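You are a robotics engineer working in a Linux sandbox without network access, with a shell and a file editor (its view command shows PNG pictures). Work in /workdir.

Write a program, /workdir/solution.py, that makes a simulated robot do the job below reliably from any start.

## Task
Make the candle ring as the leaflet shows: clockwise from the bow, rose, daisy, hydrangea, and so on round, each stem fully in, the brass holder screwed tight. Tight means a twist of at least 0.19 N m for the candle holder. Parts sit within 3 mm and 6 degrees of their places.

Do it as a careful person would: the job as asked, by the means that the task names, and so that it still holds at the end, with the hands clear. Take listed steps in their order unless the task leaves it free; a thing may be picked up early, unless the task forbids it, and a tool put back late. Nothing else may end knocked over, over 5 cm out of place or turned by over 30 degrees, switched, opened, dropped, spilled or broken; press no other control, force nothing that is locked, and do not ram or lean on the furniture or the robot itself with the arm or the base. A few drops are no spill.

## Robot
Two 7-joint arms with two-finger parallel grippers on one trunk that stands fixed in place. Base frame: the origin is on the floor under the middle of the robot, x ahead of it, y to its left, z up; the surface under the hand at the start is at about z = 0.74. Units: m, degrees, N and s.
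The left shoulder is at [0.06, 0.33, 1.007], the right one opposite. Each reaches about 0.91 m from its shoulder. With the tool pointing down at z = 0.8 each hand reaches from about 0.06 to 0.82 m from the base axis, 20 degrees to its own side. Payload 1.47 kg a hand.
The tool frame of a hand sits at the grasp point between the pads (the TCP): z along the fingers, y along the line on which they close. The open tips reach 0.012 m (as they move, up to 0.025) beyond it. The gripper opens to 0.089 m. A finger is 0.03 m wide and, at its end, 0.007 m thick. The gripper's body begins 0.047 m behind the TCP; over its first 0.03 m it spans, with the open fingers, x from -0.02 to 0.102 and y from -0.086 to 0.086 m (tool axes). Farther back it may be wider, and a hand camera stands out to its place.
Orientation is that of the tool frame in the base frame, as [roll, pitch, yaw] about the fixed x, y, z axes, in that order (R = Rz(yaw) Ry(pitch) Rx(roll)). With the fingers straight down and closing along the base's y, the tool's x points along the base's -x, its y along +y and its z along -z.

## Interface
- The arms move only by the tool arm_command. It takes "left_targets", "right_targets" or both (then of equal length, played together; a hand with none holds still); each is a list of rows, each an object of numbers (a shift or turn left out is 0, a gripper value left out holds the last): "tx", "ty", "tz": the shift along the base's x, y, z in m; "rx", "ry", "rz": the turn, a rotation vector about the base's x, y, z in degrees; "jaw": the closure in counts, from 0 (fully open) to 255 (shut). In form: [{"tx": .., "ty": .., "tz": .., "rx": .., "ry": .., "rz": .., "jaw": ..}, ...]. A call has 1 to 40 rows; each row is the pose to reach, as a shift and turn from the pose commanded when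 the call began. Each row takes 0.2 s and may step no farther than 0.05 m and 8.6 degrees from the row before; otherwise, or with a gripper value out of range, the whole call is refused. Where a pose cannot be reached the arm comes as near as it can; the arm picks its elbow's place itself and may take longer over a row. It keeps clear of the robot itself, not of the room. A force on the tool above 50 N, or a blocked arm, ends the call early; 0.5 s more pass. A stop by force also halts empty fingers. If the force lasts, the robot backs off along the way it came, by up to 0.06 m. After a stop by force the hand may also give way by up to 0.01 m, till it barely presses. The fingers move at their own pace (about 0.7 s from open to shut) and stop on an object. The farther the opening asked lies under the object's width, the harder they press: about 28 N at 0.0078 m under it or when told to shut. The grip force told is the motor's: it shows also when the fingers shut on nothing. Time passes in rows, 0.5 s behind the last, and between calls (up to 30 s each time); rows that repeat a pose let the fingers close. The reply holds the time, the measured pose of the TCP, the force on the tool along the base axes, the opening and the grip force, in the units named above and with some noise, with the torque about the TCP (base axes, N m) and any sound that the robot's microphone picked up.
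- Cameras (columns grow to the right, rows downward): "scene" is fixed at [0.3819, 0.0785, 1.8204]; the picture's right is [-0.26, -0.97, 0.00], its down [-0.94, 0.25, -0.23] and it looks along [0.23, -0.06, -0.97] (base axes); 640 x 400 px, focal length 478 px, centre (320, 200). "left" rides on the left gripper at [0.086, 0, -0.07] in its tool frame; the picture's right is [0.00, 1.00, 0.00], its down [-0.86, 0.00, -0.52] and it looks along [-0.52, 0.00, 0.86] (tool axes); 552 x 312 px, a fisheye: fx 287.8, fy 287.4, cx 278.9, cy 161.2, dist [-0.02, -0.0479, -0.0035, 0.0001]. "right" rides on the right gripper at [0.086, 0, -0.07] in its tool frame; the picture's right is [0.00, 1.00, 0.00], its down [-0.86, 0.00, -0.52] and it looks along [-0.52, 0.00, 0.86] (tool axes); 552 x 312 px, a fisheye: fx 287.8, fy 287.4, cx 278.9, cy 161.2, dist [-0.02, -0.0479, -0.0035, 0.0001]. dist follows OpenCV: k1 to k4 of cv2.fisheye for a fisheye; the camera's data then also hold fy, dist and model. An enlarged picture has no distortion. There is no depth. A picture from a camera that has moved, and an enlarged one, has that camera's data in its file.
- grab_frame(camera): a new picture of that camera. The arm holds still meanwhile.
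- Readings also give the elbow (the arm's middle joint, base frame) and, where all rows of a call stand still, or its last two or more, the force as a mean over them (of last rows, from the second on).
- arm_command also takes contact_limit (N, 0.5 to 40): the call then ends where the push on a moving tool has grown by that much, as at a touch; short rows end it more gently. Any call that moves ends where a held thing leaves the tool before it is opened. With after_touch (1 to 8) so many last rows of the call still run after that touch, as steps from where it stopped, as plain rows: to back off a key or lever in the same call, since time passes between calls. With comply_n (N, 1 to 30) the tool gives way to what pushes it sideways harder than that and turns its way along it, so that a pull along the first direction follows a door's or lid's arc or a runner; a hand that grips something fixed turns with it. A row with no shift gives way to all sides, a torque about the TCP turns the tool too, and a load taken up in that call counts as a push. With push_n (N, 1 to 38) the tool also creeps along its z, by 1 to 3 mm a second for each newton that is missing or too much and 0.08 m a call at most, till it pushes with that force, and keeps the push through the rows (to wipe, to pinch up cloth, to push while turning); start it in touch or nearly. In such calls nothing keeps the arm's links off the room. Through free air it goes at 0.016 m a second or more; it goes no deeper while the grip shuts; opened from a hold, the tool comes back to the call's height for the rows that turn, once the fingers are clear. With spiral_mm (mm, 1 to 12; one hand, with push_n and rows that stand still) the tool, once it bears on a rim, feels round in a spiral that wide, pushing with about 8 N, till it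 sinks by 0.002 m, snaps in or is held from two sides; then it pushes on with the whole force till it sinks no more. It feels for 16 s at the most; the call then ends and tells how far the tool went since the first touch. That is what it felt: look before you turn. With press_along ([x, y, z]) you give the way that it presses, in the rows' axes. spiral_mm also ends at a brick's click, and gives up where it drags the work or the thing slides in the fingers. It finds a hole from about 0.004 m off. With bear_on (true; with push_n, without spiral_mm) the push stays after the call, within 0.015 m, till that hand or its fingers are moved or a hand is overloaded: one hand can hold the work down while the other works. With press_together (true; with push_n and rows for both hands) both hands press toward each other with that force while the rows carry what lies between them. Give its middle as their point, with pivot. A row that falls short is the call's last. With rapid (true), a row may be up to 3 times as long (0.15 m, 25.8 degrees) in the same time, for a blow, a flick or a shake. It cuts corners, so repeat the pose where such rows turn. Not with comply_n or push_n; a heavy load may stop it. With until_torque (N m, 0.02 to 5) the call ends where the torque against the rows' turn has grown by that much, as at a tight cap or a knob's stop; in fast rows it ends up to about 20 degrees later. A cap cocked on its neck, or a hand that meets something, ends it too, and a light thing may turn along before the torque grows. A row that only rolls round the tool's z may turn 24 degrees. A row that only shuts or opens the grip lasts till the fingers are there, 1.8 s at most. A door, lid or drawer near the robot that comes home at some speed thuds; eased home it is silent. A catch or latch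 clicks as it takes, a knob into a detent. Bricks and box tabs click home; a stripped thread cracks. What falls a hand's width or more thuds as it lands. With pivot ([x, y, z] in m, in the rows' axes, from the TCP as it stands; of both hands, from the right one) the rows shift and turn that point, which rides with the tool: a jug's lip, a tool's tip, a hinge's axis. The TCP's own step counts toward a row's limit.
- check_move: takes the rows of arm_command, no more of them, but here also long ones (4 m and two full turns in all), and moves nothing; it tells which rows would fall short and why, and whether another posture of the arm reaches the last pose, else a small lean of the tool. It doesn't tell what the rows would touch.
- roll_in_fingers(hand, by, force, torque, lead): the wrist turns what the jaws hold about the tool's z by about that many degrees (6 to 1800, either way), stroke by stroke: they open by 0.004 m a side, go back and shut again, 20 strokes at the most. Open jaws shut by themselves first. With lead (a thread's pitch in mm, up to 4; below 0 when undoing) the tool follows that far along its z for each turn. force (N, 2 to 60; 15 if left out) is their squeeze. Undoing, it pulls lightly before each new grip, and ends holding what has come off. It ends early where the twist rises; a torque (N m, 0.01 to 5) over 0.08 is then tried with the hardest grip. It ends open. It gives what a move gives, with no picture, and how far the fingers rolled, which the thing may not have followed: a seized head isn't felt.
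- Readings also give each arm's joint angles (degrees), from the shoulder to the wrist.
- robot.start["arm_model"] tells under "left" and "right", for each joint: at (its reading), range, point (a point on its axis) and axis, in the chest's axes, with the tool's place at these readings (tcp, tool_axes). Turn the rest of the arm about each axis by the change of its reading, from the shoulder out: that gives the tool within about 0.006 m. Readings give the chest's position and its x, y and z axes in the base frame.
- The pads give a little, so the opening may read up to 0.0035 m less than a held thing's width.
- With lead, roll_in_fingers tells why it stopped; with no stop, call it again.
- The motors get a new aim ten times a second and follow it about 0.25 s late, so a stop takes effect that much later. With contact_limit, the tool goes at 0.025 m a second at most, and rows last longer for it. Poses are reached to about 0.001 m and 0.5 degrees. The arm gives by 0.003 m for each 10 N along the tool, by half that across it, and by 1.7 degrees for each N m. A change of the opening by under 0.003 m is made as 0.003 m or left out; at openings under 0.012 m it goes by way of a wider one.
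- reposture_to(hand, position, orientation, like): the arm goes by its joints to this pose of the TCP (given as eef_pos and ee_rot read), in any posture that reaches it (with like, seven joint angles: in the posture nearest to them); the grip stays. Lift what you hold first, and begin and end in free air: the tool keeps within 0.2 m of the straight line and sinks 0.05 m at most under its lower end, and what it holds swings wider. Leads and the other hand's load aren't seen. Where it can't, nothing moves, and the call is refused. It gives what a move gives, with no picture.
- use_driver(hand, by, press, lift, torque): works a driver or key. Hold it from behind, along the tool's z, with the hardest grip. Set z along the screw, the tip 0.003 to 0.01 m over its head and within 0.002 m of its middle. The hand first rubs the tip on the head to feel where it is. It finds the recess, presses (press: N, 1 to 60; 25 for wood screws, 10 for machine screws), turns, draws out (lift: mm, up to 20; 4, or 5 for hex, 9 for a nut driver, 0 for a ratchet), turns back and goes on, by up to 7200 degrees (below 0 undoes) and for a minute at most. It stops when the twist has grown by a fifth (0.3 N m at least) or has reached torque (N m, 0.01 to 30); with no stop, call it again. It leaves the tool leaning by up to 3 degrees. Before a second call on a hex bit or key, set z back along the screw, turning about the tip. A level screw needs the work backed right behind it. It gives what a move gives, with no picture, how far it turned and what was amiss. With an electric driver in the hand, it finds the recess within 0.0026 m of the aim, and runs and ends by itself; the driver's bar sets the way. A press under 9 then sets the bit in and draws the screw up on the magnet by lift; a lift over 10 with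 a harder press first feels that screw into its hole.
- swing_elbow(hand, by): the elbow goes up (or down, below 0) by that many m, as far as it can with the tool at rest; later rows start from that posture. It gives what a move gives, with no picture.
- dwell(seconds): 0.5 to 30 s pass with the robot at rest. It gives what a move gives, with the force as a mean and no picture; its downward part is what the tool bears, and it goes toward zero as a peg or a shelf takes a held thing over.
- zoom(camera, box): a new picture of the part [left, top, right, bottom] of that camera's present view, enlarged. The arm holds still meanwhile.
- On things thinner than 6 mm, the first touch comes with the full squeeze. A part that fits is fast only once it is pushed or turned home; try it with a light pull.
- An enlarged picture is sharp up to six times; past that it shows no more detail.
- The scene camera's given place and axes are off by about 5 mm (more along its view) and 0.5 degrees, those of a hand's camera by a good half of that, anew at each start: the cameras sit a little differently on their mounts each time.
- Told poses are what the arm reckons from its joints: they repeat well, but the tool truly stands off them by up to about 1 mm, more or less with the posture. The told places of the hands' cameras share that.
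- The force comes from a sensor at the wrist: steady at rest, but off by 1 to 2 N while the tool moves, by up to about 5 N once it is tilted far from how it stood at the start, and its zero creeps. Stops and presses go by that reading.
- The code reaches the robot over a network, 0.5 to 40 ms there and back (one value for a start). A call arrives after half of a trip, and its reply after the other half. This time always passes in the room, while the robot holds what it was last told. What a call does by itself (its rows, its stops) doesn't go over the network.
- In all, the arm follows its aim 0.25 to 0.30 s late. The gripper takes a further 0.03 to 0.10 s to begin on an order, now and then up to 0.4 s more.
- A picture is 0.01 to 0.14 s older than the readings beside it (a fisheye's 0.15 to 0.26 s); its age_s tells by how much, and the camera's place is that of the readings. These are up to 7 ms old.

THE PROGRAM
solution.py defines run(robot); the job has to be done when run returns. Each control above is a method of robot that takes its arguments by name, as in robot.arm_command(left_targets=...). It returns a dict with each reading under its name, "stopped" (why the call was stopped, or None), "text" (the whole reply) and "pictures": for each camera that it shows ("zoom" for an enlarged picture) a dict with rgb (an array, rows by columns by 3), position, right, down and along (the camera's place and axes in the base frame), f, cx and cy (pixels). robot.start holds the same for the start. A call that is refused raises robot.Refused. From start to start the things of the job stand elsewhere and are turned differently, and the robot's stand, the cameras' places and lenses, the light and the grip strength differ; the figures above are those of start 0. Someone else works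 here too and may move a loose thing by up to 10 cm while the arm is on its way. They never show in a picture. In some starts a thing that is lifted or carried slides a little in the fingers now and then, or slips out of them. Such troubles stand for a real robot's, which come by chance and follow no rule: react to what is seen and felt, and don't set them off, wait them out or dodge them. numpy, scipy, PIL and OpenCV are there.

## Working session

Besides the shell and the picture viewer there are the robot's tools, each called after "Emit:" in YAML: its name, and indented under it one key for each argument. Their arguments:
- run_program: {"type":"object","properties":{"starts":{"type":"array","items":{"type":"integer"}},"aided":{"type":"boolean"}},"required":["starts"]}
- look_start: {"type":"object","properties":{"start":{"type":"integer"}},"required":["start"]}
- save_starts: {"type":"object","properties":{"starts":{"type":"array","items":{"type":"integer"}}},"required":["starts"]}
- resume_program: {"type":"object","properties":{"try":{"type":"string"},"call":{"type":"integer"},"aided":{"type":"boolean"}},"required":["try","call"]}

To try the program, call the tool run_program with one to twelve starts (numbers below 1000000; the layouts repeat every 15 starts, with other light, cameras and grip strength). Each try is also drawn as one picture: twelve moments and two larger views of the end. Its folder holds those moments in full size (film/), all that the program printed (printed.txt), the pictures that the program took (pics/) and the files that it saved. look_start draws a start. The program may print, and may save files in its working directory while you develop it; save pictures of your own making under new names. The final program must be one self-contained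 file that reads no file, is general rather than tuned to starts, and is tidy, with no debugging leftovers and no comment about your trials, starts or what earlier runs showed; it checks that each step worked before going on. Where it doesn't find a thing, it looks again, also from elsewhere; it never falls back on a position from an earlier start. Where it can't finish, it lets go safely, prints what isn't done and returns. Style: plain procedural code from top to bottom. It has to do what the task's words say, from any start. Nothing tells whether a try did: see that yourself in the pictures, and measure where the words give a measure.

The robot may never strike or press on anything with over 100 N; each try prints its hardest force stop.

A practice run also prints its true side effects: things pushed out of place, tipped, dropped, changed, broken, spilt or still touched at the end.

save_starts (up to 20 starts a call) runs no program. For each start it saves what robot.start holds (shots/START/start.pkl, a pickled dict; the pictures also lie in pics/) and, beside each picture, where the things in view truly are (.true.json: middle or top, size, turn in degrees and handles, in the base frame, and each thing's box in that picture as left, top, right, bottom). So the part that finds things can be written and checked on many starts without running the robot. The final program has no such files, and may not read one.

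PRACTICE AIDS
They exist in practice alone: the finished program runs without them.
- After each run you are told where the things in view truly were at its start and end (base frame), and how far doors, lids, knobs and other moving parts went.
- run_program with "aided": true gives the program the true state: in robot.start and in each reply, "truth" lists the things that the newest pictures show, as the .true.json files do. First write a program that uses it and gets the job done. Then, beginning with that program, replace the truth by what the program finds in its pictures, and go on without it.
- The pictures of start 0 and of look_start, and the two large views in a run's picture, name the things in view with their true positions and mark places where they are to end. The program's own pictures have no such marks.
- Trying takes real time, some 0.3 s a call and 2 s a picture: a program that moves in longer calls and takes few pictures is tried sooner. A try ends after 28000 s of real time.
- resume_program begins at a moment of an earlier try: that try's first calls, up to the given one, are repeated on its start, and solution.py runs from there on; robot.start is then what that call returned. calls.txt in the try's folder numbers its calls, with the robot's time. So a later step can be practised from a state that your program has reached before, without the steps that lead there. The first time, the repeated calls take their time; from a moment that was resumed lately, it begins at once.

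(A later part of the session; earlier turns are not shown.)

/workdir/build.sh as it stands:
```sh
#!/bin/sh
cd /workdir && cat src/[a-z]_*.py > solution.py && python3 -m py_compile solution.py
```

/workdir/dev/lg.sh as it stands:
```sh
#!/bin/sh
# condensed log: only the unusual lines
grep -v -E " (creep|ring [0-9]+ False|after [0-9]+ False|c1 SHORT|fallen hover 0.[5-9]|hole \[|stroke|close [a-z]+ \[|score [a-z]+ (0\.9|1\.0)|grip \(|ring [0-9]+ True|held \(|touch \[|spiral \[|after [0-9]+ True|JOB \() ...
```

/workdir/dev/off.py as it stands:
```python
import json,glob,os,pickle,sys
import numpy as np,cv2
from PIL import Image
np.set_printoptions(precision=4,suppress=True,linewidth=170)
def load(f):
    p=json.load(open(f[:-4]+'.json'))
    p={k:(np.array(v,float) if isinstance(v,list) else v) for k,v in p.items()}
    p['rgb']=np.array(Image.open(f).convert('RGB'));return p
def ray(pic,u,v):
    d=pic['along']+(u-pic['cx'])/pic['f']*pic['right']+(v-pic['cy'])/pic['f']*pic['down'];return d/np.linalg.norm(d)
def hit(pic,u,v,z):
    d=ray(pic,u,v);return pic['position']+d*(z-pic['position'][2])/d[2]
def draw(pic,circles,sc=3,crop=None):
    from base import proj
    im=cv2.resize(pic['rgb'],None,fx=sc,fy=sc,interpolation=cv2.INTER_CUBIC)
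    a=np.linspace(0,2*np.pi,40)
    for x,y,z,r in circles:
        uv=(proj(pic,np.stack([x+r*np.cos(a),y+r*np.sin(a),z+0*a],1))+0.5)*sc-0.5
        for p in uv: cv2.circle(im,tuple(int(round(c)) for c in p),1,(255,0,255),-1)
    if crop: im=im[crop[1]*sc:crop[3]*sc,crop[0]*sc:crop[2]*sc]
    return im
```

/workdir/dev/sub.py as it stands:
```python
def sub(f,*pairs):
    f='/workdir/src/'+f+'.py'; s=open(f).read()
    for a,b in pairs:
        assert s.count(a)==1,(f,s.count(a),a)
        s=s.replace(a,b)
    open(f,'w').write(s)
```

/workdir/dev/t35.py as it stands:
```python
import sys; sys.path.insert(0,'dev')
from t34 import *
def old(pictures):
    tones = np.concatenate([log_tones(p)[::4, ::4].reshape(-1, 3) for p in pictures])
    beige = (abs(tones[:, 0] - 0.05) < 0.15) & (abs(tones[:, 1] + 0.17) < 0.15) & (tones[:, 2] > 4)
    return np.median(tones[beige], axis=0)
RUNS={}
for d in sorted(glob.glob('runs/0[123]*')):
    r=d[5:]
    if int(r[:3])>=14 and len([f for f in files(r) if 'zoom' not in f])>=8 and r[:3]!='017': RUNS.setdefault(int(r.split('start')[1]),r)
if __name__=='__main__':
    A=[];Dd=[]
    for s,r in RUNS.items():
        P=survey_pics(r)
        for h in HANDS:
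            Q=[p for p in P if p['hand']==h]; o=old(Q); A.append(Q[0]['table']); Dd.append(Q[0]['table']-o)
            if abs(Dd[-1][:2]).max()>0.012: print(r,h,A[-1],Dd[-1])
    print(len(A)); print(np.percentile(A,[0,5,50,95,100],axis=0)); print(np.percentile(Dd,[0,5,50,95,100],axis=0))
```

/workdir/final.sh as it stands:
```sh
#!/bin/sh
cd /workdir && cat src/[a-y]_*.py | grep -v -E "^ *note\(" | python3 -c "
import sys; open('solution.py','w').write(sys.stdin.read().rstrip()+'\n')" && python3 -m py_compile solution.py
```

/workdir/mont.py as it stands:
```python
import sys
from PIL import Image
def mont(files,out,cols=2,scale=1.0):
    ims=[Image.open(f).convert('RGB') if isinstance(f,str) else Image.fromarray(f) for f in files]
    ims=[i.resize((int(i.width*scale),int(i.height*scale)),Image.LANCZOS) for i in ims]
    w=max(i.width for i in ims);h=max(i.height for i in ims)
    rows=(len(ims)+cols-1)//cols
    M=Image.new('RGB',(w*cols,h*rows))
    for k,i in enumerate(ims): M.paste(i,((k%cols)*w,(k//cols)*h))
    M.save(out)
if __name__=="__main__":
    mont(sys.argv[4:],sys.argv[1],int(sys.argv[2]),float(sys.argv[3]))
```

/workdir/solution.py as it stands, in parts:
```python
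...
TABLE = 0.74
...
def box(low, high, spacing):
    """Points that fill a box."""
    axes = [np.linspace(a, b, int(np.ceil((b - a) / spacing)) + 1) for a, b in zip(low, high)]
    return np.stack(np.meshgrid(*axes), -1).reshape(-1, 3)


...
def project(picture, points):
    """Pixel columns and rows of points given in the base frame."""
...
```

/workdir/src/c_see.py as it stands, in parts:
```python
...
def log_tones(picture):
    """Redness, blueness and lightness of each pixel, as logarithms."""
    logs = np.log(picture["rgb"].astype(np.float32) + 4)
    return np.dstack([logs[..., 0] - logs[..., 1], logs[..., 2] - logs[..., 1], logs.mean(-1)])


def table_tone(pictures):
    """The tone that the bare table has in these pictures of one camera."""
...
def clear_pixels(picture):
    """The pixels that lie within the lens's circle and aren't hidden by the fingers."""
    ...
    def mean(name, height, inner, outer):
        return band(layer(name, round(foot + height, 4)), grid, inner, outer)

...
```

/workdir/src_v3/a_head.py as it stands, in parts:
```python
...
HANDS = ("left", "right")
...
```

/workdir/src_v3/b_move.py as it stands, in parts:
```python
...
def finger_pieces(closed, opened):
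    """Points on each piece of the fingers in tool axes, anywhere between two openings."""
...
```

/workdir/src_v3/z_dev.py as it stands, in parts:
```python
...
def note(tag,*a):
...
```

Emit:
save_starts:
  starts: [1020,1021,1022,1023,1024,1025,1026,1027,1028,1029,1030,1031,1032,1033,1034,1035,1036,1037,1038,1039]

```text
shots/1020: start.pkl, pics/000_scene.true.json, pics/000_right.true.json, pics/000_left.true.json
shots/1021: start.pkl, pics/000_scene.true.json, pics/000_right.true.json, pics/000_left.true.json
shots/1022: start.pkl, pics/000_scene.true.json, pics/000_right.true.json, pics/000_left.true.json
shots/1023: start.pkl, pics/000_scene.true.json, pics/000_right.true.json, pics/000_left.true.json
shots/1024: start.pkl, pics/000_scene.true.json, pics/000_right.true.json, pics/000_left.true.json
shots/1025: start.pkl, pics/000_scene.true.json, pics/000_right.true.json, pics/000_left.true.json
shots/1026: start.pkl, pics/000_scene.true.json, pics/000_right.true.json, pics/000_left.true.json
shots/1027: start.pkl, pics/000_scene.true.json, pics/000_right.true.json, pics/000_left.true.json
shots/1028: start.pkl, pics/000_scene.true.json, pics/000_right.true.json, pics/000_left.true.json
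shots/1029: start.pkl, pics/000_scene.true.json, pics/000_right.true.json, pics/000_left.true.json
shots/1030: start.pkl, pics/000_scene.true.json, pics/000_right.true.json, pics/000_left.true.json
shots/1031: start.pkl, pics/000_scene.true.json, pics/000_right.true.json, pics/000_left.true.json
shots/1032: start.pkl, pics/000_scene.true.json, pics/000_right.true.json, pics/000_left.true.json
shots/1033: start.pkl, pics/000_scene.true.json, pics/000_right.true.json, pics/000_left.true.json
shots/1034: start.pkl, pics/000_scene.true.json, pics/000_right.true.json, pics/000_left.true.json
shots/1035: start.pkl, pics/000_scene.true.json, pics/000_right.true.json, pics/000_left.true.json
shots/1036: start.pkl, pics/000_scene.true.json, pics/000_right.true.json, pics/000_left.true.json
shots/1037: start.pkl, pics/000_scene.true.json, pics/000_right.true.json, pics/000_left.true.json
shots/1038: start.pkl, pics/000_scene.true.json, pics/000_right.true.json, pics/000_left.true.json
shots/1039: start.pkl, pics/000_scene.true.json, pics/000_right.true.json, pics/000_left.true.json
```

Emit:
save_starts:
  starts: [1040,1041,1042,1043,1044,1045,1046,1047,1048,1049,1050,1051,1052,1053,1054,1055,1056,1057,1058,1059]

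```text
shots/1040: start.pkl, pics/000_scene.true.json, pics/000_right.true.json, pics/000_left.true.json
shots/1041: start.pkl, pics/000_scene.true.json, pics/000_right.true.json, pics/000_left.true.json
shots/1042: start.pkl, pics/000_scene.true.json, pics/000_right.true.json, pics/000_left.true.json
shots/1043: start.pkl, pics/000_scene.true.json, pics/000_right.true.json, pics/000_left.true.json
shots/1044: start.pkl, pics/000_scene.true.json, pics/000_right.true.json, pics/000_left.true.json
shots/1045: start.pkl, pics/000_scene.true.json, pics/000_right.true.json, pics/000_left.true.json
shots/1046: start.pkl, pics/000_scene.true.json, pics/000_right.true.json, pics/000_left.true.json
shots/1047: start.pkl, pics/000_scene.true.json, pics/000_right.true.json, pics/000_left.true.json
shots/1048: start.pkl, pics/000_scene.true.json, pics/000_right.true.json, pics/000_left.true.json
shots/1049: start.pkl, pics/000_scene.true.json, pics/000_right.true.json, pics/000_left.true.json
shots/1050: start.pkl, pics/000_scene.true.json, pics/000_right.true.json, pics/000_left.true.json
shots/1051: start.pkl, pics/000_scene.true.json, pics/000_right.true.json, pics/000_left.true.json
shots/1052: start.pkl, pics/000_scene.true.json, pics/000_right.true.json, pics/000_left.true.json
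shots/1053: start.pkl, pics/000_scene.true.json, pics/000_right.true.json, pics/000_left.true.json
shots/1054: start.pkl, pics/000_scene.true.json, pics/000_right.true.json, pics/000_left.true.json
shots/1055: start.pkl, pics/000_scene.true.json, pics/000_right.true.json, pics/000_left.true.json
shots/1056: start.pkl, pics/000_scene.true.json, pics/000_right.true.json, pics/000_left.true.json
shots/1057: start.pkl, pics/000_scene.true.json, pics/000_right.true.json, pics/000_left.true.json
shots/1058: start.pkl, pics/000_scene.true.json, pics/000_right.true.json, pics/000_left.true.json
shots/1059: start.pkl, pics/000_scene.true.json, pics/000_right.true.json, pics/000_left.true.json
```

Emit:
save_starts:
  starts: [1060,1061,1062,1063,1064,1065,1066,1067,1068,1069,1070,1071,1072,1073,1074,1075,1076,1077,1078,1079]

```text
shots/1060: start.pkl, pics/000_scene.true.json, pics/000_right.true.json, pics/000_left.true.json
shots/1061: start.pkl, pics/000_scene.true.json, pics/000_right.true.json, pics/000_left.true.json
shots/1062: start.pkl, pics/000_scene.true.json, pics/000_right.true.json, pics/000_left.true.json
shots/1063: start.pkl, pics/000_scene.true.json, pics/000_right.true.json, pics/000_left.true.json
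shots/1064: start.pkl, pics/000_scene.true.json, pics/000_right.true.json, pics/000_left.true.json
shots/1065: start.pkl, pics/000_scene.true.json, pics/000_right.true.json, pics/000_left.true.json
shots/1066: start.pkl, pics/000_scene.true.json, pics/000_right.true.json, pics/000_left.true.json
shots/1067: start.pkl, pics/000_scene.true.json, pics/000_right.true.json, pics/000_left.true.json
shots/1068: start.pkl, pics/000_scene.true.json, pics/000_right.true.json, pics/000_left.true.json
shots/1069: start.pkl, pics/000_scene.true.json, pics/000_right.true.json, pics/000_left.true.json
shots/1070: start.pkl, pics/000_scene.true.json, pics/000_right.true.json, pics/000_left.true.json
shots/1071: start.pkl, pics/000_scene.true.json, pics/000_right.true.json, pics/000_left.true.json
shots/1072: start.pkl, pics/000_scene.true.json, pics/000_right.true.json, pics/000_left.true.json
shots/1073: start.pkl, pics/000_scene.true.json, pics/000_right.true.json, pics/000_left.true.json
shots/1074: start.pkl, pics/000_scene.true.json, pics/000_right.true.json, pics/000_left.true.json
shots/1075: start.pkl, pics/000_scene.true.json, pics/000_right.true.json, pics/000_left.true.json
shots/1076: start.pkl, pics/000_scene.true.json, pics/000_right.true.json, pics/000_left.true.json
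shots/1077: start.pkl, pics/000_scene.true.json, pics/000_right.true.json, pics/000_left.true.json
shots/1078: start.pkl, pics/000_scene.true.json, pics/000_right.true.json, pics/000_left.true.json
shots/1079: start.pkl, pics/000_scene.true.json, pics/000_right.true.json, pics/000_left.true.json
```

Emit:
save_starts:
  starts: [1080,1081,1082,1083,1084,1085,1086,1087,1088,1089,1090,1091,1092,1093,1094,1095,1096,1097,1098,1099]

```text
shots/1080: start.pkl, pics/000_scene.true.json, pics/000_right.true.json, pics/000_left.true.json
shots/1081: start.pkl, pics/000_scene.true.json, pics/000_right.true.json, pics/000_left.true.json
shots/1082: start.pkl, pics/000_scene.true.json, pics/000_right.true.json, pics/000_left.true.json
shots/1083: start.pkl, pics/000_scene.true.json, pics/000_right.true.json, pics/000_left.true.json
shots/1084: start.pkl, pics/000_scene.true.json, pics/000_right.true.json, pics/000_left.true.json
shots/1085: start.pkl, pics/000_scene.true.json, pics/000_right.true.json, pics/000_left.true.json
shots/1086: start.pkl, pics/000_scene.true.json, pics/000_right.true.json, pics/000_left.true.json
shots/1087: start.pkl, pics/000_scene.true.json, pics/000_right.true.json, pics/000_left.true.json
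shots/1088: start.pkl, pics/000_scene.true.json, pics/000_right.true.json, pics/000_left.true.json
shots/1089: start.pkl, pics/000_scene.true.json, pics/000_right.true.json, pics/000_left.true.json
shots/1090: start.pkl, pics/000_scene.true.json, pics/000_right.true.json, pics/000_left.true.json
shots/1091: start.pkl, pics/000_scene.true.json, pics/000_right.true.json, pics/000_left.true.json
shots/1092: start.pkl, pics/000_scene.true.json, pics/000_right.true.json, pics/000_left.true.json
shots/1093: start.pkl, pics/000_scene.true.json, pics/000_right.true.json, pics/000_left.true.json
shots/1094: start.pkl, pics/000_scene.true.json, pics/000_right.true.json, pics/000_left.true.json
shots/1095: start.pkl, pics/000_scene.true.json, pics/000_right.true.json, pics/000_left.true.json
shots/1096: start.pkl, pics/000_scene.true.json, pics/000_right.true.json, pics/000_left.true.json
shots/1097: start.pkl, pics/000_scene.true.json, pics/000_right.true.json, pics/000_left.true.json
shots/1098: start.pkl, pics/000_scene.true.json, pics/000_right.true.json, pics/000_left.true.json
shots/1099: start.pkl, pics/000_scene.true.json, pics/000_right.true.json, pics/000_left.true.json
```

```bash
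cd /workdir; cat > dev/t36.py <<'E'
import sys; sys.path.insert(0,'dev')
from rec import *
rows=[];N=[]
for d in sorted(glob.glob('shots/1???')):
    S=pickle.load(open(d+'/start.pkl','rb'))
    for h in HANDS:
        p={k:np.array(v) if isinstance(v,list) else v for k,v in S['pictures'][h].items()}
        tool=Rotation.from_euler('xyz',S[h+'_ee_rot'],degrees=True).as_matrix()
        p['fingers']=[x@tool.T+S[h+'_eef_pos'] for x in finger_pieces(.089,.089)]
        t=table_tone([p]); L=log_tones(p); m=np.all(abs(L-t)<[.1,.1,.3],axis=-1)&(clear_pixels(p)>0)
        m=cv2.erode(np.uint8(m),np.ones((7,7)))>0
        hp=L-cv2.GaussianBlur(L,(0,0),2)
        g=cv2.GaussianBlur(L[...,2],(0,0),.7); g2=cv2.GaussianBlur(L[...,2],(0,0),2)
        e=lambda a:np.percentile(np.hypot(*np.gradient(a))[clear_pixels(p)>0],99.7)
        rows.append([*t,np.median(abs(hp[m][:,1]))*1.5,e(g)/e(g2),(p['rgb'][m].max(-1)>250).mean()]); N.append(d[6:]+h[0])
A=np.array(rows); print(np.percentile(A,[0,2,10,50,90,98,100],axis=0))
for c,n in enumerate('red blue light noise sharp clip'.split()):
    o=np.argsort(A[:,c]); print(n,[(N[i],round(float(A[i,c]),3)) for i in o[:4]],[(N[i],round(float(A[i,c]),3)) for i in o[-4:]])
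E
python3 dev/t36.py
```

```text
[[-0.0459 -0.301   4.8141  0.0028  1.603   0.    ]
 [-0.0126 -0.1942  4.9788  0.0031  1.616   0.    ]
 [ 0.0262 -0.1818  5.0531  0.0035  1.7048  0.    ]
 [ 0.059  -0.1546  5.1758  0.0049  1.9039  0.    ]
 [ 0.0916 -0.1279  5.2631  0.0078  2.184   0.    ]
 [ 0.1165 -0.0977  5.3358  0.0091  2.3272  0.0052]
 [ 0.2932 -0.0816  5.4883  0.0117  2.4595  0.7927]]
red [('1004l', -0.046), ('1062l', -0.044), ('1075l', -0.025), ('1009r', -0.024)] [('1026r', 0.122), ('1080r', 0.158), ('1038r', 0.177), ('1065r', 0.293)]
blue [('1065r', -0.301), ('1038r', -0.219), ('1080r', -0.202), ('1041r', -0.198)] [('1062l', -0.093), ('1009r', -0.093), ('1004l', -0.091), ('1013l', -0.082)]
light [('1064l', 4.814), ('1034l', 4.887), ('1005r', 4.917), ('1046l', 4.954)] [('1036r', 5.368), ('1031l', 5.377), ('1037r', 5.468), ('1032l', 5.488)]
noise [('1032l', 0.003), ('1059r', 0.003), ('1028l', 0.003), ('1023l', 0.003)] [('1085r', 0.009), ('1052r', 0.01), ('1033l', 0.01), ('1005r', 0.012)]
sharp [('1021r', 1.603), ('1043r', 1.605), ('1043l', 1.609), ('1011l', 1.613)] [('1007r', 2.34), ('1068r', 2.342), ('1080l', 2.448), ('1084l', 2.459)]
clip [('1000l', 0.0), ('1000r', 0.0), ('1001l', 0.0), ('1001r', 0.0)] [('1031l', 0.015), ('1080r', 0.051), ('1037r', 0.688), ('1032l', 0.793)]
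```

```bash
cd /workdir; python3 - <<'E'
import sys; sys.path.insert(0,'.')
from mont import mont
mont([f'shots/{n[:4]}/pics/000_{dict(l="left",r="right")[n[4]]}.png' for n in '1065r 1038r 1080r 1037r 1032l 1064l 1005r 1043r 1004l'.split()],'pics/a.png',3,0.8)
E
```

```text
(no output)
```

View /workdir/pics/a.png

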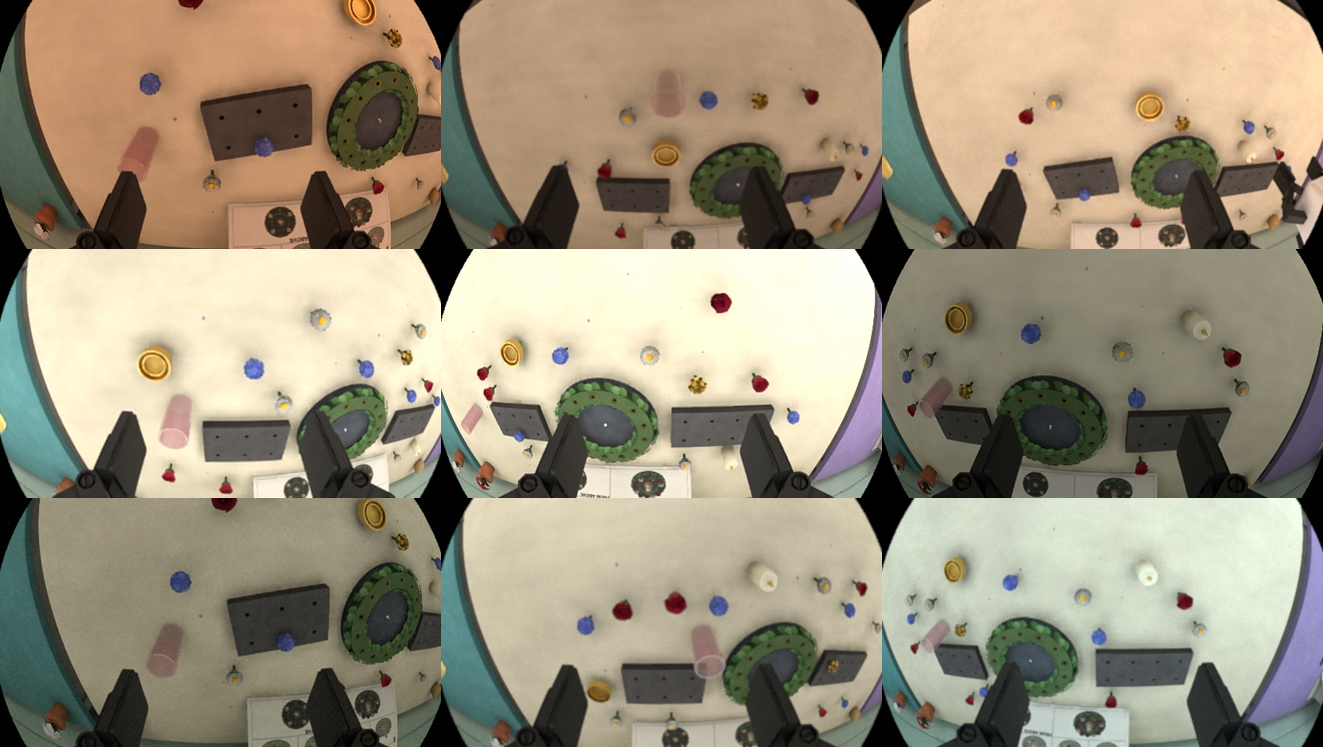

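```bash
cd /workdir; python3 - <<'E'
import sys; sys.path.insert(0,'dev')
from sub import sub
sub('c_see',('''    points, tones = box((0.34, -0.56, TABLE), (0.8, 0.56, TABLE), 0.008), []
    for picture in pictures:
        pixels = project(picture, points[None]).astype(np.float32)
        seen = cv2.remap(clear_pixels(picture), pixels, None, cv2.INTER_NEAREST) > 0
        tones.append(cv2.remap(log_tones(picture), pixels, None, cv2.INTER_LINEAR)[seen])
    tones = np.concatenate(tones)
    bare = np.all(abs(tones - np.median(tones, axis=0)) < [0.1, 0.1, 0.6], axis=1)
    return np.median(tones[bare], axis=0)
''','''    points, colours = box((0.34, -0.56, TABLE), (0.8, 0.56, TABLE), 0.008), []
    for picture in pictures:
        pixels = project(picture, points[None]).astype(np.float32)
        seen = cv2.remap(clear_pixels(picture), pixels, None, cv2.INTER_NEAREST) > 0
        colours.append(cv2.remap(picture["rgb"], pixels, None, cv2.INTER_LINEAR)[seen])
    colours = np.concatenate(colours)
    tones = log_tones(colours)
    bare = (abs(tones[:, 2] - np.median(tones[:, 2])) < 0.4) & (colours.max(axis=1) < GLARE)
    return np.median(tones[bare], axis=0)
'''),
('''def log_tones(picture):
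    """Redness, blueness and lightness of each pixel, as logarithms."""
    logs = np.log(picture["rgb"].astype(np.float32) + 4)
    return np.dstack([logs[..., 0] - logs[..., 1], logs[..., 2] - logs[..., 1], logs.mean(-1)])
''','''def log_tones(rgb):
    """Redness, blueness and lightness of each pixel, as logarithms."""
    logs = np.log(rgb.astype(np.float32) + 4)
    return np.stack([logs[..., 0] - logs[..., 1], logs[..., 2] - logs[..., 1], logs.mean(-1)], -1)
'''),
('log_tones(picture) - picture["table"]','log_tones(picture["rgb"]) - picture["table"]'),
('astype(np.float32), 244, 250)','astype(np.float32), GLARE - 6, GLARE)'))
sub('a_head',('CAMERA_DOWN = 31.2\n','CAMERA_DOWN = 31.2\nGLARE = 250\n'))
E
sed -i 's/log_tones(p)/log_tones(p["rgb"])/' dev/t34.py dev/t35.py dev/t36.py; python3 dev/t35.py; ./build.sh; echo "D['cap']=1000" >> solution.py
```

```text
030_start108 right [ 0.0459 -0.3589  5.2173] [ 0.0212 -0.0794  0.8421]
88
[[-0.0495 -0.3589  4.9324]
 [-0.0152 -0.1816  5.0627]
 [ 0.0476 -0.1491  5.1456]
 [ 0.0825 -0.0963  5.2613]
 [ 0.1032 -0.0791  5.2762]]
[[-0.0004 -0.0794 -0.0157]
 [ 0.0001 -0.0012  0.0066]
 [ 0.0008  0.      0.0242]
 [ 0.0018  0.0009  0.0506]
 [ 0.0212  0.0015  0.8421]]
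```

Emit:
run_program:
  starts: [1032,1037,1065,1080,1064,1005]
  aided: true

```text
start 1032: the program ran to its end; ended at 715 s after 409 calls; force stops 0; side effects: none; picture: runs/036_start1032/film.png
truly, at the start (base frame, m): moss ring base middle [0.683, 0.028, 0.756], turned -2.0 degrees; daisy pick middle [0.793, 0.204, 0.763], turned 16.0 degrees; rose pick middle [0.419, 0.237, 0.763], turned 34.0 degrees; hydrangea pick middle [0.658, 0.444, 0.763], turned -176.0 degrees; bow pick middle [0.568, 0.213, 0.763], turned 90.0 degrees; rose pick middle [0.564, 0.329, 0.763], turned 36.0 degrees; daisy pick middle [0.509, 0.132, 0.763], turned 9.0 degrees; hydrangea pick middle [0.784, 0.414, 0.763], turned -30.0 degrees; rose pick middle [0.536, -0.249, 0.763], turned 95.0 degrees; hydrangea pick middle [0.507, -0.025, 0.763], turned -85.0 degrees; daisy pick middle [0.793, -0.219, 0.763], turned -21.0 degrees; daisy pick middle [0.794, -0.122, 0.763], turned 1.0 degrees; hydrangea pick middle [0.723, -0.214, 0.764], turned -90.0 degrees; rose pick middle [0.591, -0.254, 0.763], turned -101.0 degrees; battery candle middle [0.78, 0.311, 0.778], turned -98.0 degrees; candle chimney middle [0.679, -0.396, 0.784], turned 105.0 degrees
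truly, at the end (base frame, m): moss ring base middle [0.679, 0.027, 0.756], turned -1.0 degrees; daisy pick middle [0.739, 0.091, 0.776], turned 3.0 degrees; rose pick middle [0.702, 0.112, 0.776], turned 27.0 degrees; hydrangea pick middle [0.606, -0.021, 0.776], turned 116.0 degrees; bow pick middle [0.592, 0.019, 0.776], turned 74.0 degrees; rose pick middle [0.767, 0.015, 0.776], turned 11.0 degrees; daisy pick middle [0.623, 0.094, 0.776], turned 75.0 degrees; hydrangea pick middle [0.763, 0.057, 0.776], turned -103.0 degrees; rose pick middle [0.598, 0.06, 0.776], turned 148.0 degrees; hydrangea pick middle [0.66, 0.113, 0.776], turned -34.0 degrees; daisy pick middle [0.637, -0.049, 0.776], turned -33.0 degrees; daisy pick middle [0.751, -0.024, 0.776], turned 43.0 degrees; hydrangea pick middle [0.719, -0.051, 0.776], turned -78.0 degrees; rose pick middle [0.678, -0.06, 0.776], turned -81.0 degrees; battery candle middle [0.68, 0.027, 0.806], turned -117.0 degrees; candle chimney middle [0.679, 0.028, 0.812], turned 137.0 degrees
The candle ring is made.
cpu 43 fitted 16

start 1037: the program ran to its end; ended at 676 s after 416 calls; force stops 0; side effects: none; picture: runs/036_start1037/film.png
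truly, at the start (base frame, m): moss ring base middle [0.672, 0.107, 0.756], turned -93.0 degrees; daisy pick middle [0.822, 0.382, 0.763], turned 90.0 degrees; rose pick middle [0.55, 0.339, 0.763], turned 63.0 degrees; hydrangea pick middle [0.576, 0.27, 0.763], turned 81.0 degrees; bow pick middle [0.481, 0.194, 0.763], turned -109.0 degrees; rose pick middle [0.534, 0.506, 0.763], turned -125.0 degrees; daisy pick middle [0.421, 0.225, 0.763], turned 17.0 degrees; hydrangea pick middle [0.606, 0.456, 0.763], turned 66.0 degrees; rose pick middle [0.834, -0.152, 0.763], turned -40.0 degrees; hydrangea pick middle [0.509, 0.088, 0.763], turned 60.0 degrees; daisy pick middle [0.43, -0.023, 0.763], turned -126.0 degrees; daisy pick middle [0.577, -0.06, 0.763], turned 112.0 degrees; hydrangea pick middle [0.511, -0.114, 0.763], turned 67.0 degrees; rose pick middle [0.785, -0.282, 0.763], turned -47.0 degrees; battery candle middle [0.801, 0.48, 0.778], turned 134.0 degrees; candle chimney middle [0.603, -0.237, 0.784], turned 90.0 degrees
truly, at the end (base frame, m): moss ring base middle [0.671, 0.107, 0.756], turned -94.0 degrees; daisy pick middle [0.732, 0.044, 0.776], turned -169.0 degrees; rose pick middle [0.596, 0.154, 0.776], turned -27.0 degrees; hydrangea pick middle [0.59, 0.072, 0.776], turned 9.0 degrees; bow pick middle [0.584, 0.114, 0.776], turned -117.0 degrees; rose pick middle [0.708, 0.186, 0.776], turned -154.0 degrees; daisy pick middle [0.627, 0.183, 0.776], turned 65.0 degrees; hydrangea pick middle [0.758, 0.122, 0.776], turned -24.0 degrees; rose pick middle [0.754, 0.08, 0.776], turned -21.0 degrees; hydrangea pick middle [0.667, 0.195, 0.776], turned 89.0 degrees; daisy pick middle [0.741, 0.16, 0.776], turned -113.0 degrees; daisy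 pick middle [0.615, 0.039, 0.776], turned 118.0 degrees; hydrangea pick middle [0.696, 0.022, 0.776], turned 56.0 degrees; rose pick middle [0.654, 0.021, 0.776], turned -21.0 degrees; battery candle middle [0.67, 0.107, 0.806], turned 109.0 degrees; candle chimney middle [0.671, 0.107, 0.812], turned 114.0 degrees
The candle ring is made.
cpu 41 fitted 16

start 1065: the program ran to its end; ended at 919 s after 537 calls; force stops 0; side effects: none; picture: runs/036_start1065/film.png
truly, at the start (base frame, m): moss ring base middle [0.655, 0.033, 0.756], turned -88.0 degrees; daisy pick middle [0.516, 0.269, 0.763], turned 85.0 degrees; rose pick middle [0.587, 0.344, 0.763], turned 25.0 degrees; hydrangea pick middle [0.658, 0.441, 0.763], turned 72.0 degrees; bow pick middle [0.494, 0.011, 0.763], turned -5.0 degrees; rose pick middle [0.817, 0.096, 0.763], turned -99.0 degrees; daisy pick middle [0.858, 0.331, 0.763], turned -130.0 degrees; hydrangea pick middle [0.501, 0.185, 0.763], turned 37.0 degrees; rose pick middle [0.816, -0.055, 0.763], turned -49.0 degrees; hydrangea pick middle [0.591, -0.358, 0.763], turned 174.0 degrees; daisy pick middle [0.449, -0.239, 0.763], turned -48.0 degrees; daisy pick middle [0.773, -0.277, 0.763], turned 26.0 degrees; hydrangea pick middle [0.696, -0.194, 0.764], turned -79.0 degrees; rose pick middle [0.477, -0.298, 0.763], turned 61.0 degrees; battery candle middle [0.573, 0.208, 0.778], turned 16.0 degrees; candle chimney middle [0.701, -0.39, 0.784], turned 95.0 degrees
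truly, at the end (base frame, m): moss ring base middle [0.653, 0.032, 0.756], turned -88.0 degrees; daisy pick middle [0.601, 0.102, 0.776], turned 127.0 degrees; rose pick middle [0.574, 0.07, 0.776], turned -98.0 degrees; hydrangea pick middle [0.639, 0.119, 0.776], turned 72.0 degrees; bow pick middle [0.565, 0.029, 0.776], turned 1.0 degrees; rose pick middle [0.681, 0.115, 0.776], turned -98.0 degrees; daisy pick middle [0.717, 0.092, 0.776], turned -161.0 degrees; hydrangea pick middle [0.738, 0.057, 0.776], turned -17.0 degrees; rose pick middle [0.739, 0.014, 0.776], turned -37.0 degrees; hydrangea pick middle [0.576, -0.012, 0.776], turned -60.0 degrees; daisy pick middle [0.605, -0.042, 0.776], turned -71.0 degrees; daisy pick middle [0.72, -0.023, 0.776], turned 73.0 degrees; hydrangea pick middle [0.687, -0.049, 0.776], turned -66.0 degrees; rose pick middle [0.646, -0.055, 0.776], turned 70.0 degrees; battery candle middle [0.653, 0.032, 0.806], turned 6.0 degrees; candle chimney middle [0.653, 0.032, 0.812], turned 131.0 degrees
The candle ring is made.
cpu 78 fitted 16

start 1080: the program ran to its end; ended at 716 s after 420 calls; force stops 0; side effects: none; picture: runs/036_start1080/film.png
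truly, at the start (base frame, m): moss ring base middle [0.655, 0.033, 0.756], turned -88.0 degrees; daisy pick middle [0.516, 0.269, 0.763], turned 85.0 degrees; rose pick middle [0.587, 0.344, 0.763], turned 25.0 degrees; hydrangea pick middle [0.658, 0.441, 0.763], turned 72.0 degrees; bow pick middle [0.494, 0.011, 0.763], turned -5.0 degrees; rose pick middle [0.817, 0.096, 0.763], turned -99.0 degrees; daisy pick middle [0.858, 0.331, 0.763], turned -130.0 degrees; hydrangea pick middle [0.501, 0.185, 0.763], turned 37.0 degrees; rose pick middle [0.816, -0.055, 0.763], turned -49.0 degrees; hydrangea pick middle [0.591, -0.358, 0.763], turned 174.0 degrees; daisy pick middle [0.449, -0.239, 0.763], turned -48.0 degrees; daisy pick middle [0.773, -0.277, 0.763], turned 26.0 degrees; hydrangea pick middle [0.696, -0.194, 0.764], turned -79.0 degrees; rose pick middle [0.477, -0.298, 0.763], turned 61.0 degrees; battery candle middle [0.573, 0.208, 0.778], turned 16.0 degrees; candle chimney middle [0.701, -0.39, 0.784], turned 95.0 degrees
truly, at the end (base frame, m): moss ring base middle [0.655, 0.033, 0.756], turned -88.0 degrees; daisy pick middle [0.603, 0.104, 0.776], turned 127.0 degrees; rose pick middle [0.684, 0.116, 0.776], turned 0.0 degrees; hydrangea pick middle [0.642, 0.12, 0.776], turned 72.0 degrees; bow pick middle [0.567, 0.03, 0.776], turned 1.0 degrees; rose pick middle [0.741, 0.014, 0.776], turned -103.0 degrees; daisy pick middle [0.719, 0.093, 0.776], turned -162.0 degrees; hydrangea pick middle [0.74, 0.056, 0.776], turned -17.0 degrees; rose pick middle [0.647, -0.055, 0.776], turned -44.0 degrees; hydrangea pick middle [0.579, -0.01, 0.776], turned -77.0 degrees; daisy pick middle [0.608, -0.041, 0.776], turned -61.0 degrees; daisy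 pick middle [0.723, -0.023, 0.776], turned 72.0 degrees; hydrangea pick middle [0.69, -0.048, 0.776], turned -67.0 degrees; rose pick middle [0.576, 0.072, 0.776], turned 141.0 degrees; battery candle middle [0.656, 0.033, 0.806], turned 9.0 degrees; candle chimney middle [0.656, 0.033, 0.812], turned 131.0 degrees
The candle ring is made.
cpu 43 fitted 16

start 1064: the program ran to its end; ended at 953 s after 567 calls; force stops 0; side effects: none; picture: runs/036_start1064/film.png
truly, at the start (base frame, m): moss ring base middle [0.674, 0.016, 0.756], turned -89.0 degrees; daisy pick middle [0.502, 0.151, 0.763], turned -58.0 degrees; rose pick middle [0.506, 0.338, 0.763], turned -8.0 degrees; hydrangea pick middle [0.47, 0.015, 0.763], turned 115.0 degrees; bow pick middle [0.577, -0.144, 0.763], turned 11.0 degrees; rose pick middle [0.786, 0.208, 0.763], turned 160.0 degrees; daisy pick middle [0.572, 0.386, 0.763], turned 40.0 degrees; hydrangea pick middle [0.59, 0.179, 0.763], turned 132.0 degrees; rose pick middle [0.643, -0.379, 0.763], turned -166.0 degrees; hydrangea pick middle [0.543, -0.338, 0.763], turned 14.0 degrees; daisy pick middle [0.487, -0.318, 0.763], turned 88.0 degrees; daisy pick middle [0.506, -0.227, 0.763], turned 120.0 degrees; hydrangea pick middle [0.783, -0.147, 0.763], turned 136.0 degrees; rose pick middle [0.83, -0.22, 0.763], turned 18.0 degrees; battery candle middle [0.456, 0.262, 0.778], turned 70.0 degrees; candle chimney middle [0.589, -0.232, 0.784], turned 131.0 degrees
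truly, at the end (base frame, m): moss ring base middle [0.674, 0.016, 0.756], turned -89.0 degrees; daisy pick middle [0.623, 0.087, 0.776], turned -14.0 degrees; rose pick middle [0.596, 0.055, 0.776], turned -94.0 degrees; hydrangea pick middle [0.759, 0.039, 0.776], turned 93.0 degrees; bow pick middle [0.586, 0.014, 0.776], turned -3.0 degrees; rose pick middle [0.704, 0.098, 0.776], turned 152.0 degrees; daisy pick middle [0.739, 0.075, 0.776], turned 10.0 degrees; hydrangea pick middle [0.662, 0.102, 0.776], turned 156.0 degrees; rose pick middle [0.666, -0.071, 0.776], turned -139.0 degrees; hydrangea pick middle [0.597, -0.026, 0.776], turned 129.0 degrees; daisy pick middle [0.626, -0.057, 0.776], turned 87.0 degrees; daisy pick middle [0.741, -0.041, 0.776], turned 159.0 degrees; hydrangea pick middle [0.707, -0.065, 0.776], turned 143.0 degrees; rose pick middle [0.76, -0.003, 0.776], turned 38.0 degrees; battery candle middle [0.674, 0.016, 0.806], turned 50.0 degrees; candle chimney middle [0.675, 0.016, 0.812], turned 149.0 degrees
The candle ring is made.
cpu 92 fitted 16

start 1005: the program ran to its end; ended at 717 s after 426 calls; force stops 0; side effects: none; picture: runs/036_start1005/film.png
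truly, at the start (base frame, m): moss ring base middle [0.655, 0.033, 0.756], turned -88.0 degrees; daisy pick middle [0.516, 0.269, 0.763], turned 85.0 degrees; rose pick middle [0.587, 0.344, 0.763], turned 25.0 degrees; hydrangea pick middle [0.658, 0.441, 0.763], turned 72.0 degrees; bow pick middle [0.494, 0.011, 0.763], turned -5.0 degrees; rose pick middle [0.817, 0.096, 0.763], turned -99.0 degrees; daisy pick middle [0.858, 0.331, 0.763], turned -130.0 degrees; hydrangea pick middle [0.501, 0.185, 0.763], turned 37.0 degrees; rose pick middle [0.816, -0.055, 0.763], turned -49.0 degrees; hydrangea pick middle [0.591, -0.358, 0.763], turned 174.0 degrees; daisy pick middle [0.449, -0.239, 0.763], turned -48.0 degrees; daisy pick middle [0.773, -0.277, 0.763], turned 26.0 degrees; hydrangea pick middle [0.696, -0.194, 0.764], turned -79.0 degrees; rose pick middle [0.477, -0.298, 0.763], turned 61.0 degrees; battery candle middle [0.573, 0.208, 0.778], turned 16.0 degrees; candle chimney middle [0.701, -0.39, 0.784], turned 95.0 degrees
truly, at the end (base frame, m): moss ring base middle [0.653, 0.032, 0.756], turned -86.0 degrees; daisy pick middle [0.598, 0.102, 0.776], turned 144.0 degrees; rose pick middle [0.68, 0.116, 0.776], turned 6.0 degrees; hydrangea pick middle [0.637, 0.119, 0.776], turned 72.0 degrees; bow pick middle [0.566, 0.027, 0.776], turned 2.0 degrees; rose pick middle [0.74, 0.017, 0.776], turned -104.0 degrees; daisy pick middle [0.715, 0.095, 0.776], turned -164.0 degrees; hydrangea pick middle [0.738, 0.059, 0.776], turned -31.0 degrees; rose pick middle [0.648, -0.056, 0.776], turned -44.0 degrees; hydrangea pick middle [0.689, -0.048, 0.776], turned -156.0 degrees; daisy pick middle [0.608, -0.044, 0.776], turned -61.0 degrees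; daisy pick middle [0.723, -0.022, 0.776], turned 72.0 degrees; hydrangea pick middle [0.578, -0.014, 0.776], turned 17.0 degrees; rose pick middle [0.573, 0.068, 0.776], turned 110.0 degrees; battery candle middle [0.653, 0.032, 0.806], turned 5.0 degrees; candle chimney middle [0.653, 0.033, 0.812], turned 133.0 degrees
The candle ring is made.
cpu 44 fitted 16
```

```bash
cd /workdir; for s in 1032 1037 1065 1080 1064 1005; do echo == $s; dev/lg.sh 036_start$s 34 125 | sed -E "s/   */ /g" | grep -v -E "FIT.*lean [0-5] .*tilt 0|missing \[\]"; grep creep runs/036_start$s/log.txt | tail -1; done
```

```text
== 1032
60 #15 c37 survey 16 ho ro ro ro ro hy hy hy hy bo da da da da ch ca [684.8 28.7] 13
620 #76 c369 score candle 0.6013326
668 #81 c390 score chimney 0.7625242
239 #21 c125   creep 0.280
== 1037
63 #15 c37 survey 16 ho ro ro ro ro hy hy hy hy bo da da da da ch ca [672.7 104.5] 14
648 #80 c400 score chimney 0.8051167
257 #21 c137   creep 0.305
== 1065
67 #15 c37 survey 16 ho ro ro ro ro hy hy hy hy bo da da da da ch ca [655.3 34.0] 9
314 #28 c170 STOP arm_command stopped in row 7 (left hand): the held thing left the tool; the commanded pose is now the measu
314 #28 c170 SOUND thud
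332 #37 c187 survey 14 ro ro ro ro hy hy hy hy da da da da ch ca [657.2 35.1] 8
351 #40 c196 RESCUED rose [819.1 94.9]
367 #43 c205 RESCUED rose [816.4 -54.6]
378 #46 c212 RESCUED rose [475.7 -296.7]
390 #49 c221 FIT rose [626.3 265.8 753.9] lean 89 head 176 q 0.86 [-0.2 -0.6 -1.6] tilt 90 z 0.756
396 #49 c225 PLAN ('left', '(594 270 771 y30 t-15)', 'up -105 sk 0.56 c 46', 'lay', '(424 15 773 y-54 t-30)')
428 #52 c244 FIT rose [417.3 -11.1 756.6] lean 93 head 86 q 0.87 [1.0 1.3 -0.5] tilt 90 z 0.756
434 #52 c248 PLAN ('left', '(421 41 768 y-94 t60)', 'up -30 sk 0.00 c 23', 'stand', '(676 379 794 y66 t-30)')
490 #53 c266 RESCUED rose [668.1 365.1]
600 #70 c345 stranger {'kind': 'candle', 'at': array([ 0.35242691, -0.2179274 ])}
700 #83 c407 score daisy 0.84604037
849 #103 c499 score candle 0.5983458
876 #107 c517 score chimney 0.77930844
269 #21 c138   creep 0.298
== 1080
62 #15 c37 survey 16 ho ro ro ro ro hy hy hy hy bo da da da da ch ca [654.9 33.5] 11
630 #76 c381 score candle 0.6849842
676 #80 c402 score chimney 0.76721793
262 #21 c134   creep 0.283
== 1064
64 #15 c37 survey 16 ho ro ro ro ro hy hy hy hy bo da da da da ch ca [673.7 16.3] 14
461 #47 c264 SOUND thud
464 #48 c265 score daisy 7.709882e-20
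478 #56 c279 survey 8 hy hy hy hy da da ch ca [674.3 15.4] 14
498 #59 c288 RESCUED daisy [504.9 -226.8]
512 #62 c297 RESCUED daisy [572.6 384.3]
522 #65 c304 FIT daisy [460.8 130.3 768.4] lean 109 head -153 q 0.84 [-0.9 -3.0 -0.1] tilt 112 z 0.761
528 #65 c308 PLAN ('left', '(425 112 772 y27 t30)', 'up -79 sk 0.00 c 6', 'lay', '(463 138 772 y-30 t-15)')
558 #68 c325 FIT daisy [484.5 123.8 741.8] lean 63 head 148 q 0.79 [-1.2 -1.2 0.6] tilt 65 z 0.752
564 #68 c329 PLAN ('left', '(448 147 768 y-32 t60)', 'up -3 sk 0.00 c 15', 'stand', '(671 195 792 y-18 t-3)')
603 #69 c343 RESCUED daisy [667.0 196.0]
797 #99 c476 score candle 0.55
856 #109 c510 survey 2 ch ca [673.8 15.6] 14
878 #113 c521 RESCUED candle [455.8 258.4]
885 #115 c528 score candle 0.55
919 #119 c547 score chimney 0.7742855
294 #21 c146   creep 0.297
== 1005
63 #15 c37 survey 16 ho ro ro ro ro hy hy hy hy bo da da da da ch ca [656.1 30.5] 11
643 #76 c387 score candle 0.6909146
669 #80 c404 score chimney 0.75600284
266 #21 c139   creep 0.298
```

```bash
cd /workdir; sed -n '/JOB (.candle/,$p' runs/036_start1064/log.txt | cut -c1-150 | head -24; python3 dev/rec.py 036_start1064 5 0.5 98 99 100 101 115
```

```text
788 #97 c469 JOB ('candle', None, 'left', 0, '[456.1 261.1]')
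793 #98 c472   close candle [-0.1 -1.2] err [-0.0 -2.1] tilt 0 z 0.778
797 #99 c476   score candle 0.55
801 #99 c478   grip (456 260 797 y-12 t-0) gap 0.0315
805 #100 c480   ring 10 False [0.0 0.0] [1.0 -2.1] t
808 #100 c482   held (675 14 844 y-30 t0) gap 0.0312
810 #100 c483   touch [-0.1 0.2 7.3] [-0.2  0.8  0.5] the force on the tool changed 
817 #100 c484   spiral [-1.5 2.8 7.8] [ 0.7 -0.4  0.9] it sank and bears again, or is
820 #101 c487   ring 10 False [0.0 0.0] [0.7 -2.5] t
823 #101 c489   held (675 13 845 y-30 t0) gap 0.0312
824 #101 c490   touch [0.7 0.0 16.1] [-0.2  0.1  1.2] the force on the tool changed 
832 #101 c491   spiral [-0.8 2.5 7.5] [ 0.3 -0.4  1.5] it sank and bears again, or is
856 #109 c510 survey 2 ch ca [673.8 15.6] 14
875 #112 c519   FIT candle [455.5 258.9 740.0] lean 0 head 0 q -0.07 [0.5 -1.1 0.0] tilt 0 z 0.778
878 #113 c521   RESCUED candle [455.8 258.4]
878 #113 c521 JOB ('candle', None, 'left', 0, '[455.8 258.4]')
881 #114 c524   close candle [-0.0 -0.3] err [0.8 -2.0] tilt 0 z 0.778
885 #115 c528   score candle 0.55
889 #115 c530   grip (456 258 796 y-12 t-0) gap 0.0312
892 #116 c532   ring 10 False [0.0 0.0] [1.2 -1.3] t
895 #116 c533   held (676 14 844 y-30 t-0) gap 0.0312
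896 #116 c534   touch [0.2 -0.3 9.0] [-0.3 -0.2  0. ] the force on the tool changed 
902 #116 c535   spiral [-2.7 1.2 3.2] [-0.5  0.3  1.7] it sank and bears again, or is
908 #117 c540   after 11 False [0.7 -2.1] tilt 0 z 0.806
```

View /workdir/pics/a.png

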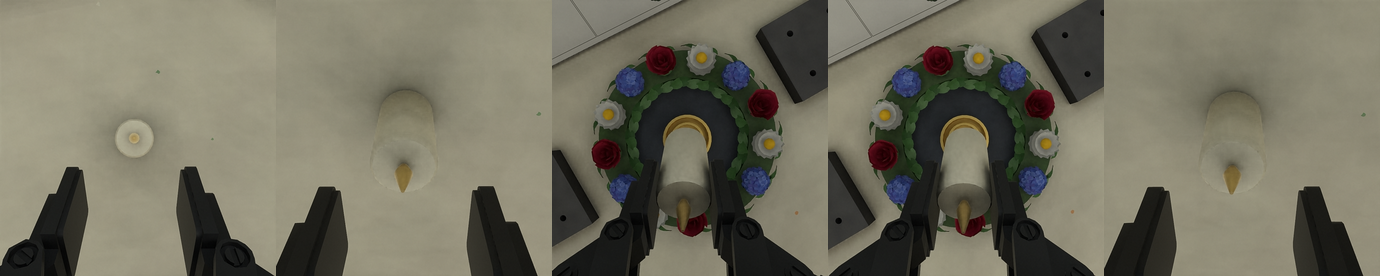

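```bash
cd /workdir; python3 - <<'E'
import glob,re,numpy as np
o={}
for f in sorted(glob.glob('runs/0[23]*/log.txt')):
    k=None; cur=None
    for l in open(f):
        m=re.search(r"JOB \('(\w+)'",l)
        if m: k=m.group(1) if m.group(1) in('holder','candle','chimney') else 'pick'
        if 'PLAN' in l: k='rack'
        m=re.search(r" (touch|spiral) \[\S+ \S+ (\S+)\]",l)
        if m:
            if m.group(1)=='touch': cur=[float(m.group(2))]; o.setdefault(k,[]).append(cur)
            else: cur.append(float(m.group(2)))
for k,v in o.items():
    d=[x[0] for x in v if len(x)==1]
    print(k,len(v),'direct',len(d),np.percentile(d,[0,50,100]) if d else '', 'spiral',' '.join('%.0f>%.1f'%tuple(x) for x in v if len(x)==2))
E
```

```text
holder 29 direct 22 [-0.4  0.3  1.7] spiral 4>0.4 3>-0.3 3>-0.3 3>-0.3 3>-0.4 17>12.6 3>-0.3
pick 297 direct 247 [-2.3 -0.3  1.7] spiral 14>-1.1 16>-0.1 15>-0.3 16>-1.2 14>-1.3 15>-0.6 15>0.3 15>-0.2 15>0.2 14>-0.3 13>-1.2 16>-0.2 16>-0.7 14>-0.9 17>-0.5 16>-0.7 14>-0.2 14>0.1 17>-0.6 16>-0.6 18>-1.0 16>0.5 16>-1.1 16>0.3 16>0.1 15>-0.3 15>-0.8 19>0.0 15>-0.1 18>0.2 18>-0.2 14>-1.3 14>-0.5 17>-1.4 17>-0.4 18>-0.4 18>0.7 15>-0.1 16>-0.1 15>0.0 16>-0.7 17>-0.3 17>0.1 15>0.0 16>0.0 16>-0.9 14>-0.7 15>0.2 15>-0.6 16>-0.4
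candle 21 direct 10 [-0.3  0.2  0.5] spiral 3>3.5 8>-0.3 12>4.7 7>0.9 11>2.2 7>-0.0 7>-0.0 7>7.8 16>7.5 9>3.2 7>0.6
chimney 21 direct 6 [0.   0.25 0.4 ] spiral 12>1.3 13>1.0 12>0.3 12>1.2 12>12.0 23>22.7 16>5.7 12>0.3 12>1.0 12>0.3 12>0.5 12>1.4 12>0.1 12>0.4 12>0.5
rack 48 direct 11 [-2.  -0.7  1.5] spiral 18>1.7 17>2.6 19>2.0 17>1.6 20>3.3 18>0.6 2>2.3 3>3.0 4>4.3 22>3.0 23>22.3 22>22.5 4>3.5 7>7.0 3>3.0 4>3.3 4>4.0 20>20.0 20>20.0 21>1.7 4>3.3 17>1.3 20>4.9 4>3.4 3>3.2 3>2.7 2>1.9 19>0.5 3>3.3 20>3.0 19>-0.4 20>1.1 18>17.7 18>17.8 18>-1.1 17>16.5 15>-0.9
```

```bash
cd /workdir; ./final.sh; rm -rf src_v4; cp -r src src_v4; cp solution.py dev/final_v4.py; awk 'length>120' solution.py; grep -c "note(" solution.py; md5sum solution.py; diff dev/final_v3.py solution.py; grep -n "#" solution.py | grep -v -- "-----"
```

```text
0
9b511eb19e704436921a39cc135ff5be  solution.py
68a69
> GLARE = 250
422c423
< def log_tones(picture):
---
> def log_tones(rgb):
424,425c425,426
<     logs = np.log(picture["rgb"].astype(np.float32) + 4)
<     return np.dstack([logs[..., 0] - logs[..., 1], logs[..., 2] - logs[..., 1], logs.mean(-1)])
---
>     logs = np.log(rgb.astype(np.float32) + 4)
>     return np.stack([logs[..., 0] - logs[..., 1], logs[..., 2] - logs[..., 1], logs.mean(-1)], -1)
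430,432c431,439
<     tones = np.concatenate([log_tones(p)[::4, ::4].reshape(-1, 3) for p in pictures])
<     beige = (abs(tones[:, 0] - 0.05) < 0.15) & (abs(tones[:, 1] + 0.17) < 0.15) & (tones[:, 2] > 4)
<     return np.median(tones[beige], axis=0)
---
>     points, colours = box((0.34, -0.56, TABLE), (0.8, 0.56, TABLE), 0.008), []
>     for picture in pictures:
>         pixels = project(picture, points[None]).astype(np.float32)
>         seen = cv2.remap(clear_pixels(picture), pixels, None, cv2.INTER_NEAREST) > 0
>         colours.append(cv2.remap(picture["rgb"], pixels, None, cv2.INTER_LINEAR)[seen])
>     colours = np.concatenate(colours)
>     tones = log_tones(colours)
>     bare = (abs(tones[:, 2] - np.median(tones[:, 2])) < 0.4) & (colours.max(axis=1) < GLARE)
>     return np.median(tones[bare], axis=0)
441,442c448,449
<     red, blue, light = np.moveaxis(log_tones(picture) - picture["table"], -1, 0)
<     glare = ramp(picture["rgb"][..., 0].astype(np.float32), 244, 250)
---
>     red, blue, light = np.moveaxis(log_tones(picture["rgb"]) - picture["table"], -1, 0)
>     glare = ramp(picture["rgb"][..., 0].astype(np.float32), GLARE - 6, GLARE)
23:# The ring and its leaflet. A place is the number of a hole, clockwise, or None for the middle.
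33:# The height of the holder's foot when it is screwed on, and the twist that it is given.
37:# The parts: width, height, the fingertips' height over the foot in the grip, the heights at which
38:# the foot sits in its place and may first touch on the way there, how high it may seem to sit,
39:# and how well a picture has to match for the part to count as upright.
46:# What marks a part's middle from above: material, its height over the foot, a radius that holds it.
49:# The round pieces that make up a part, the biggest last: (height, radius) pairs, material, weight.
61:# The arm and the hand.
1137:        elif kind == "holder":  # over a dark ground its outline doesn't tell top from bottom
```

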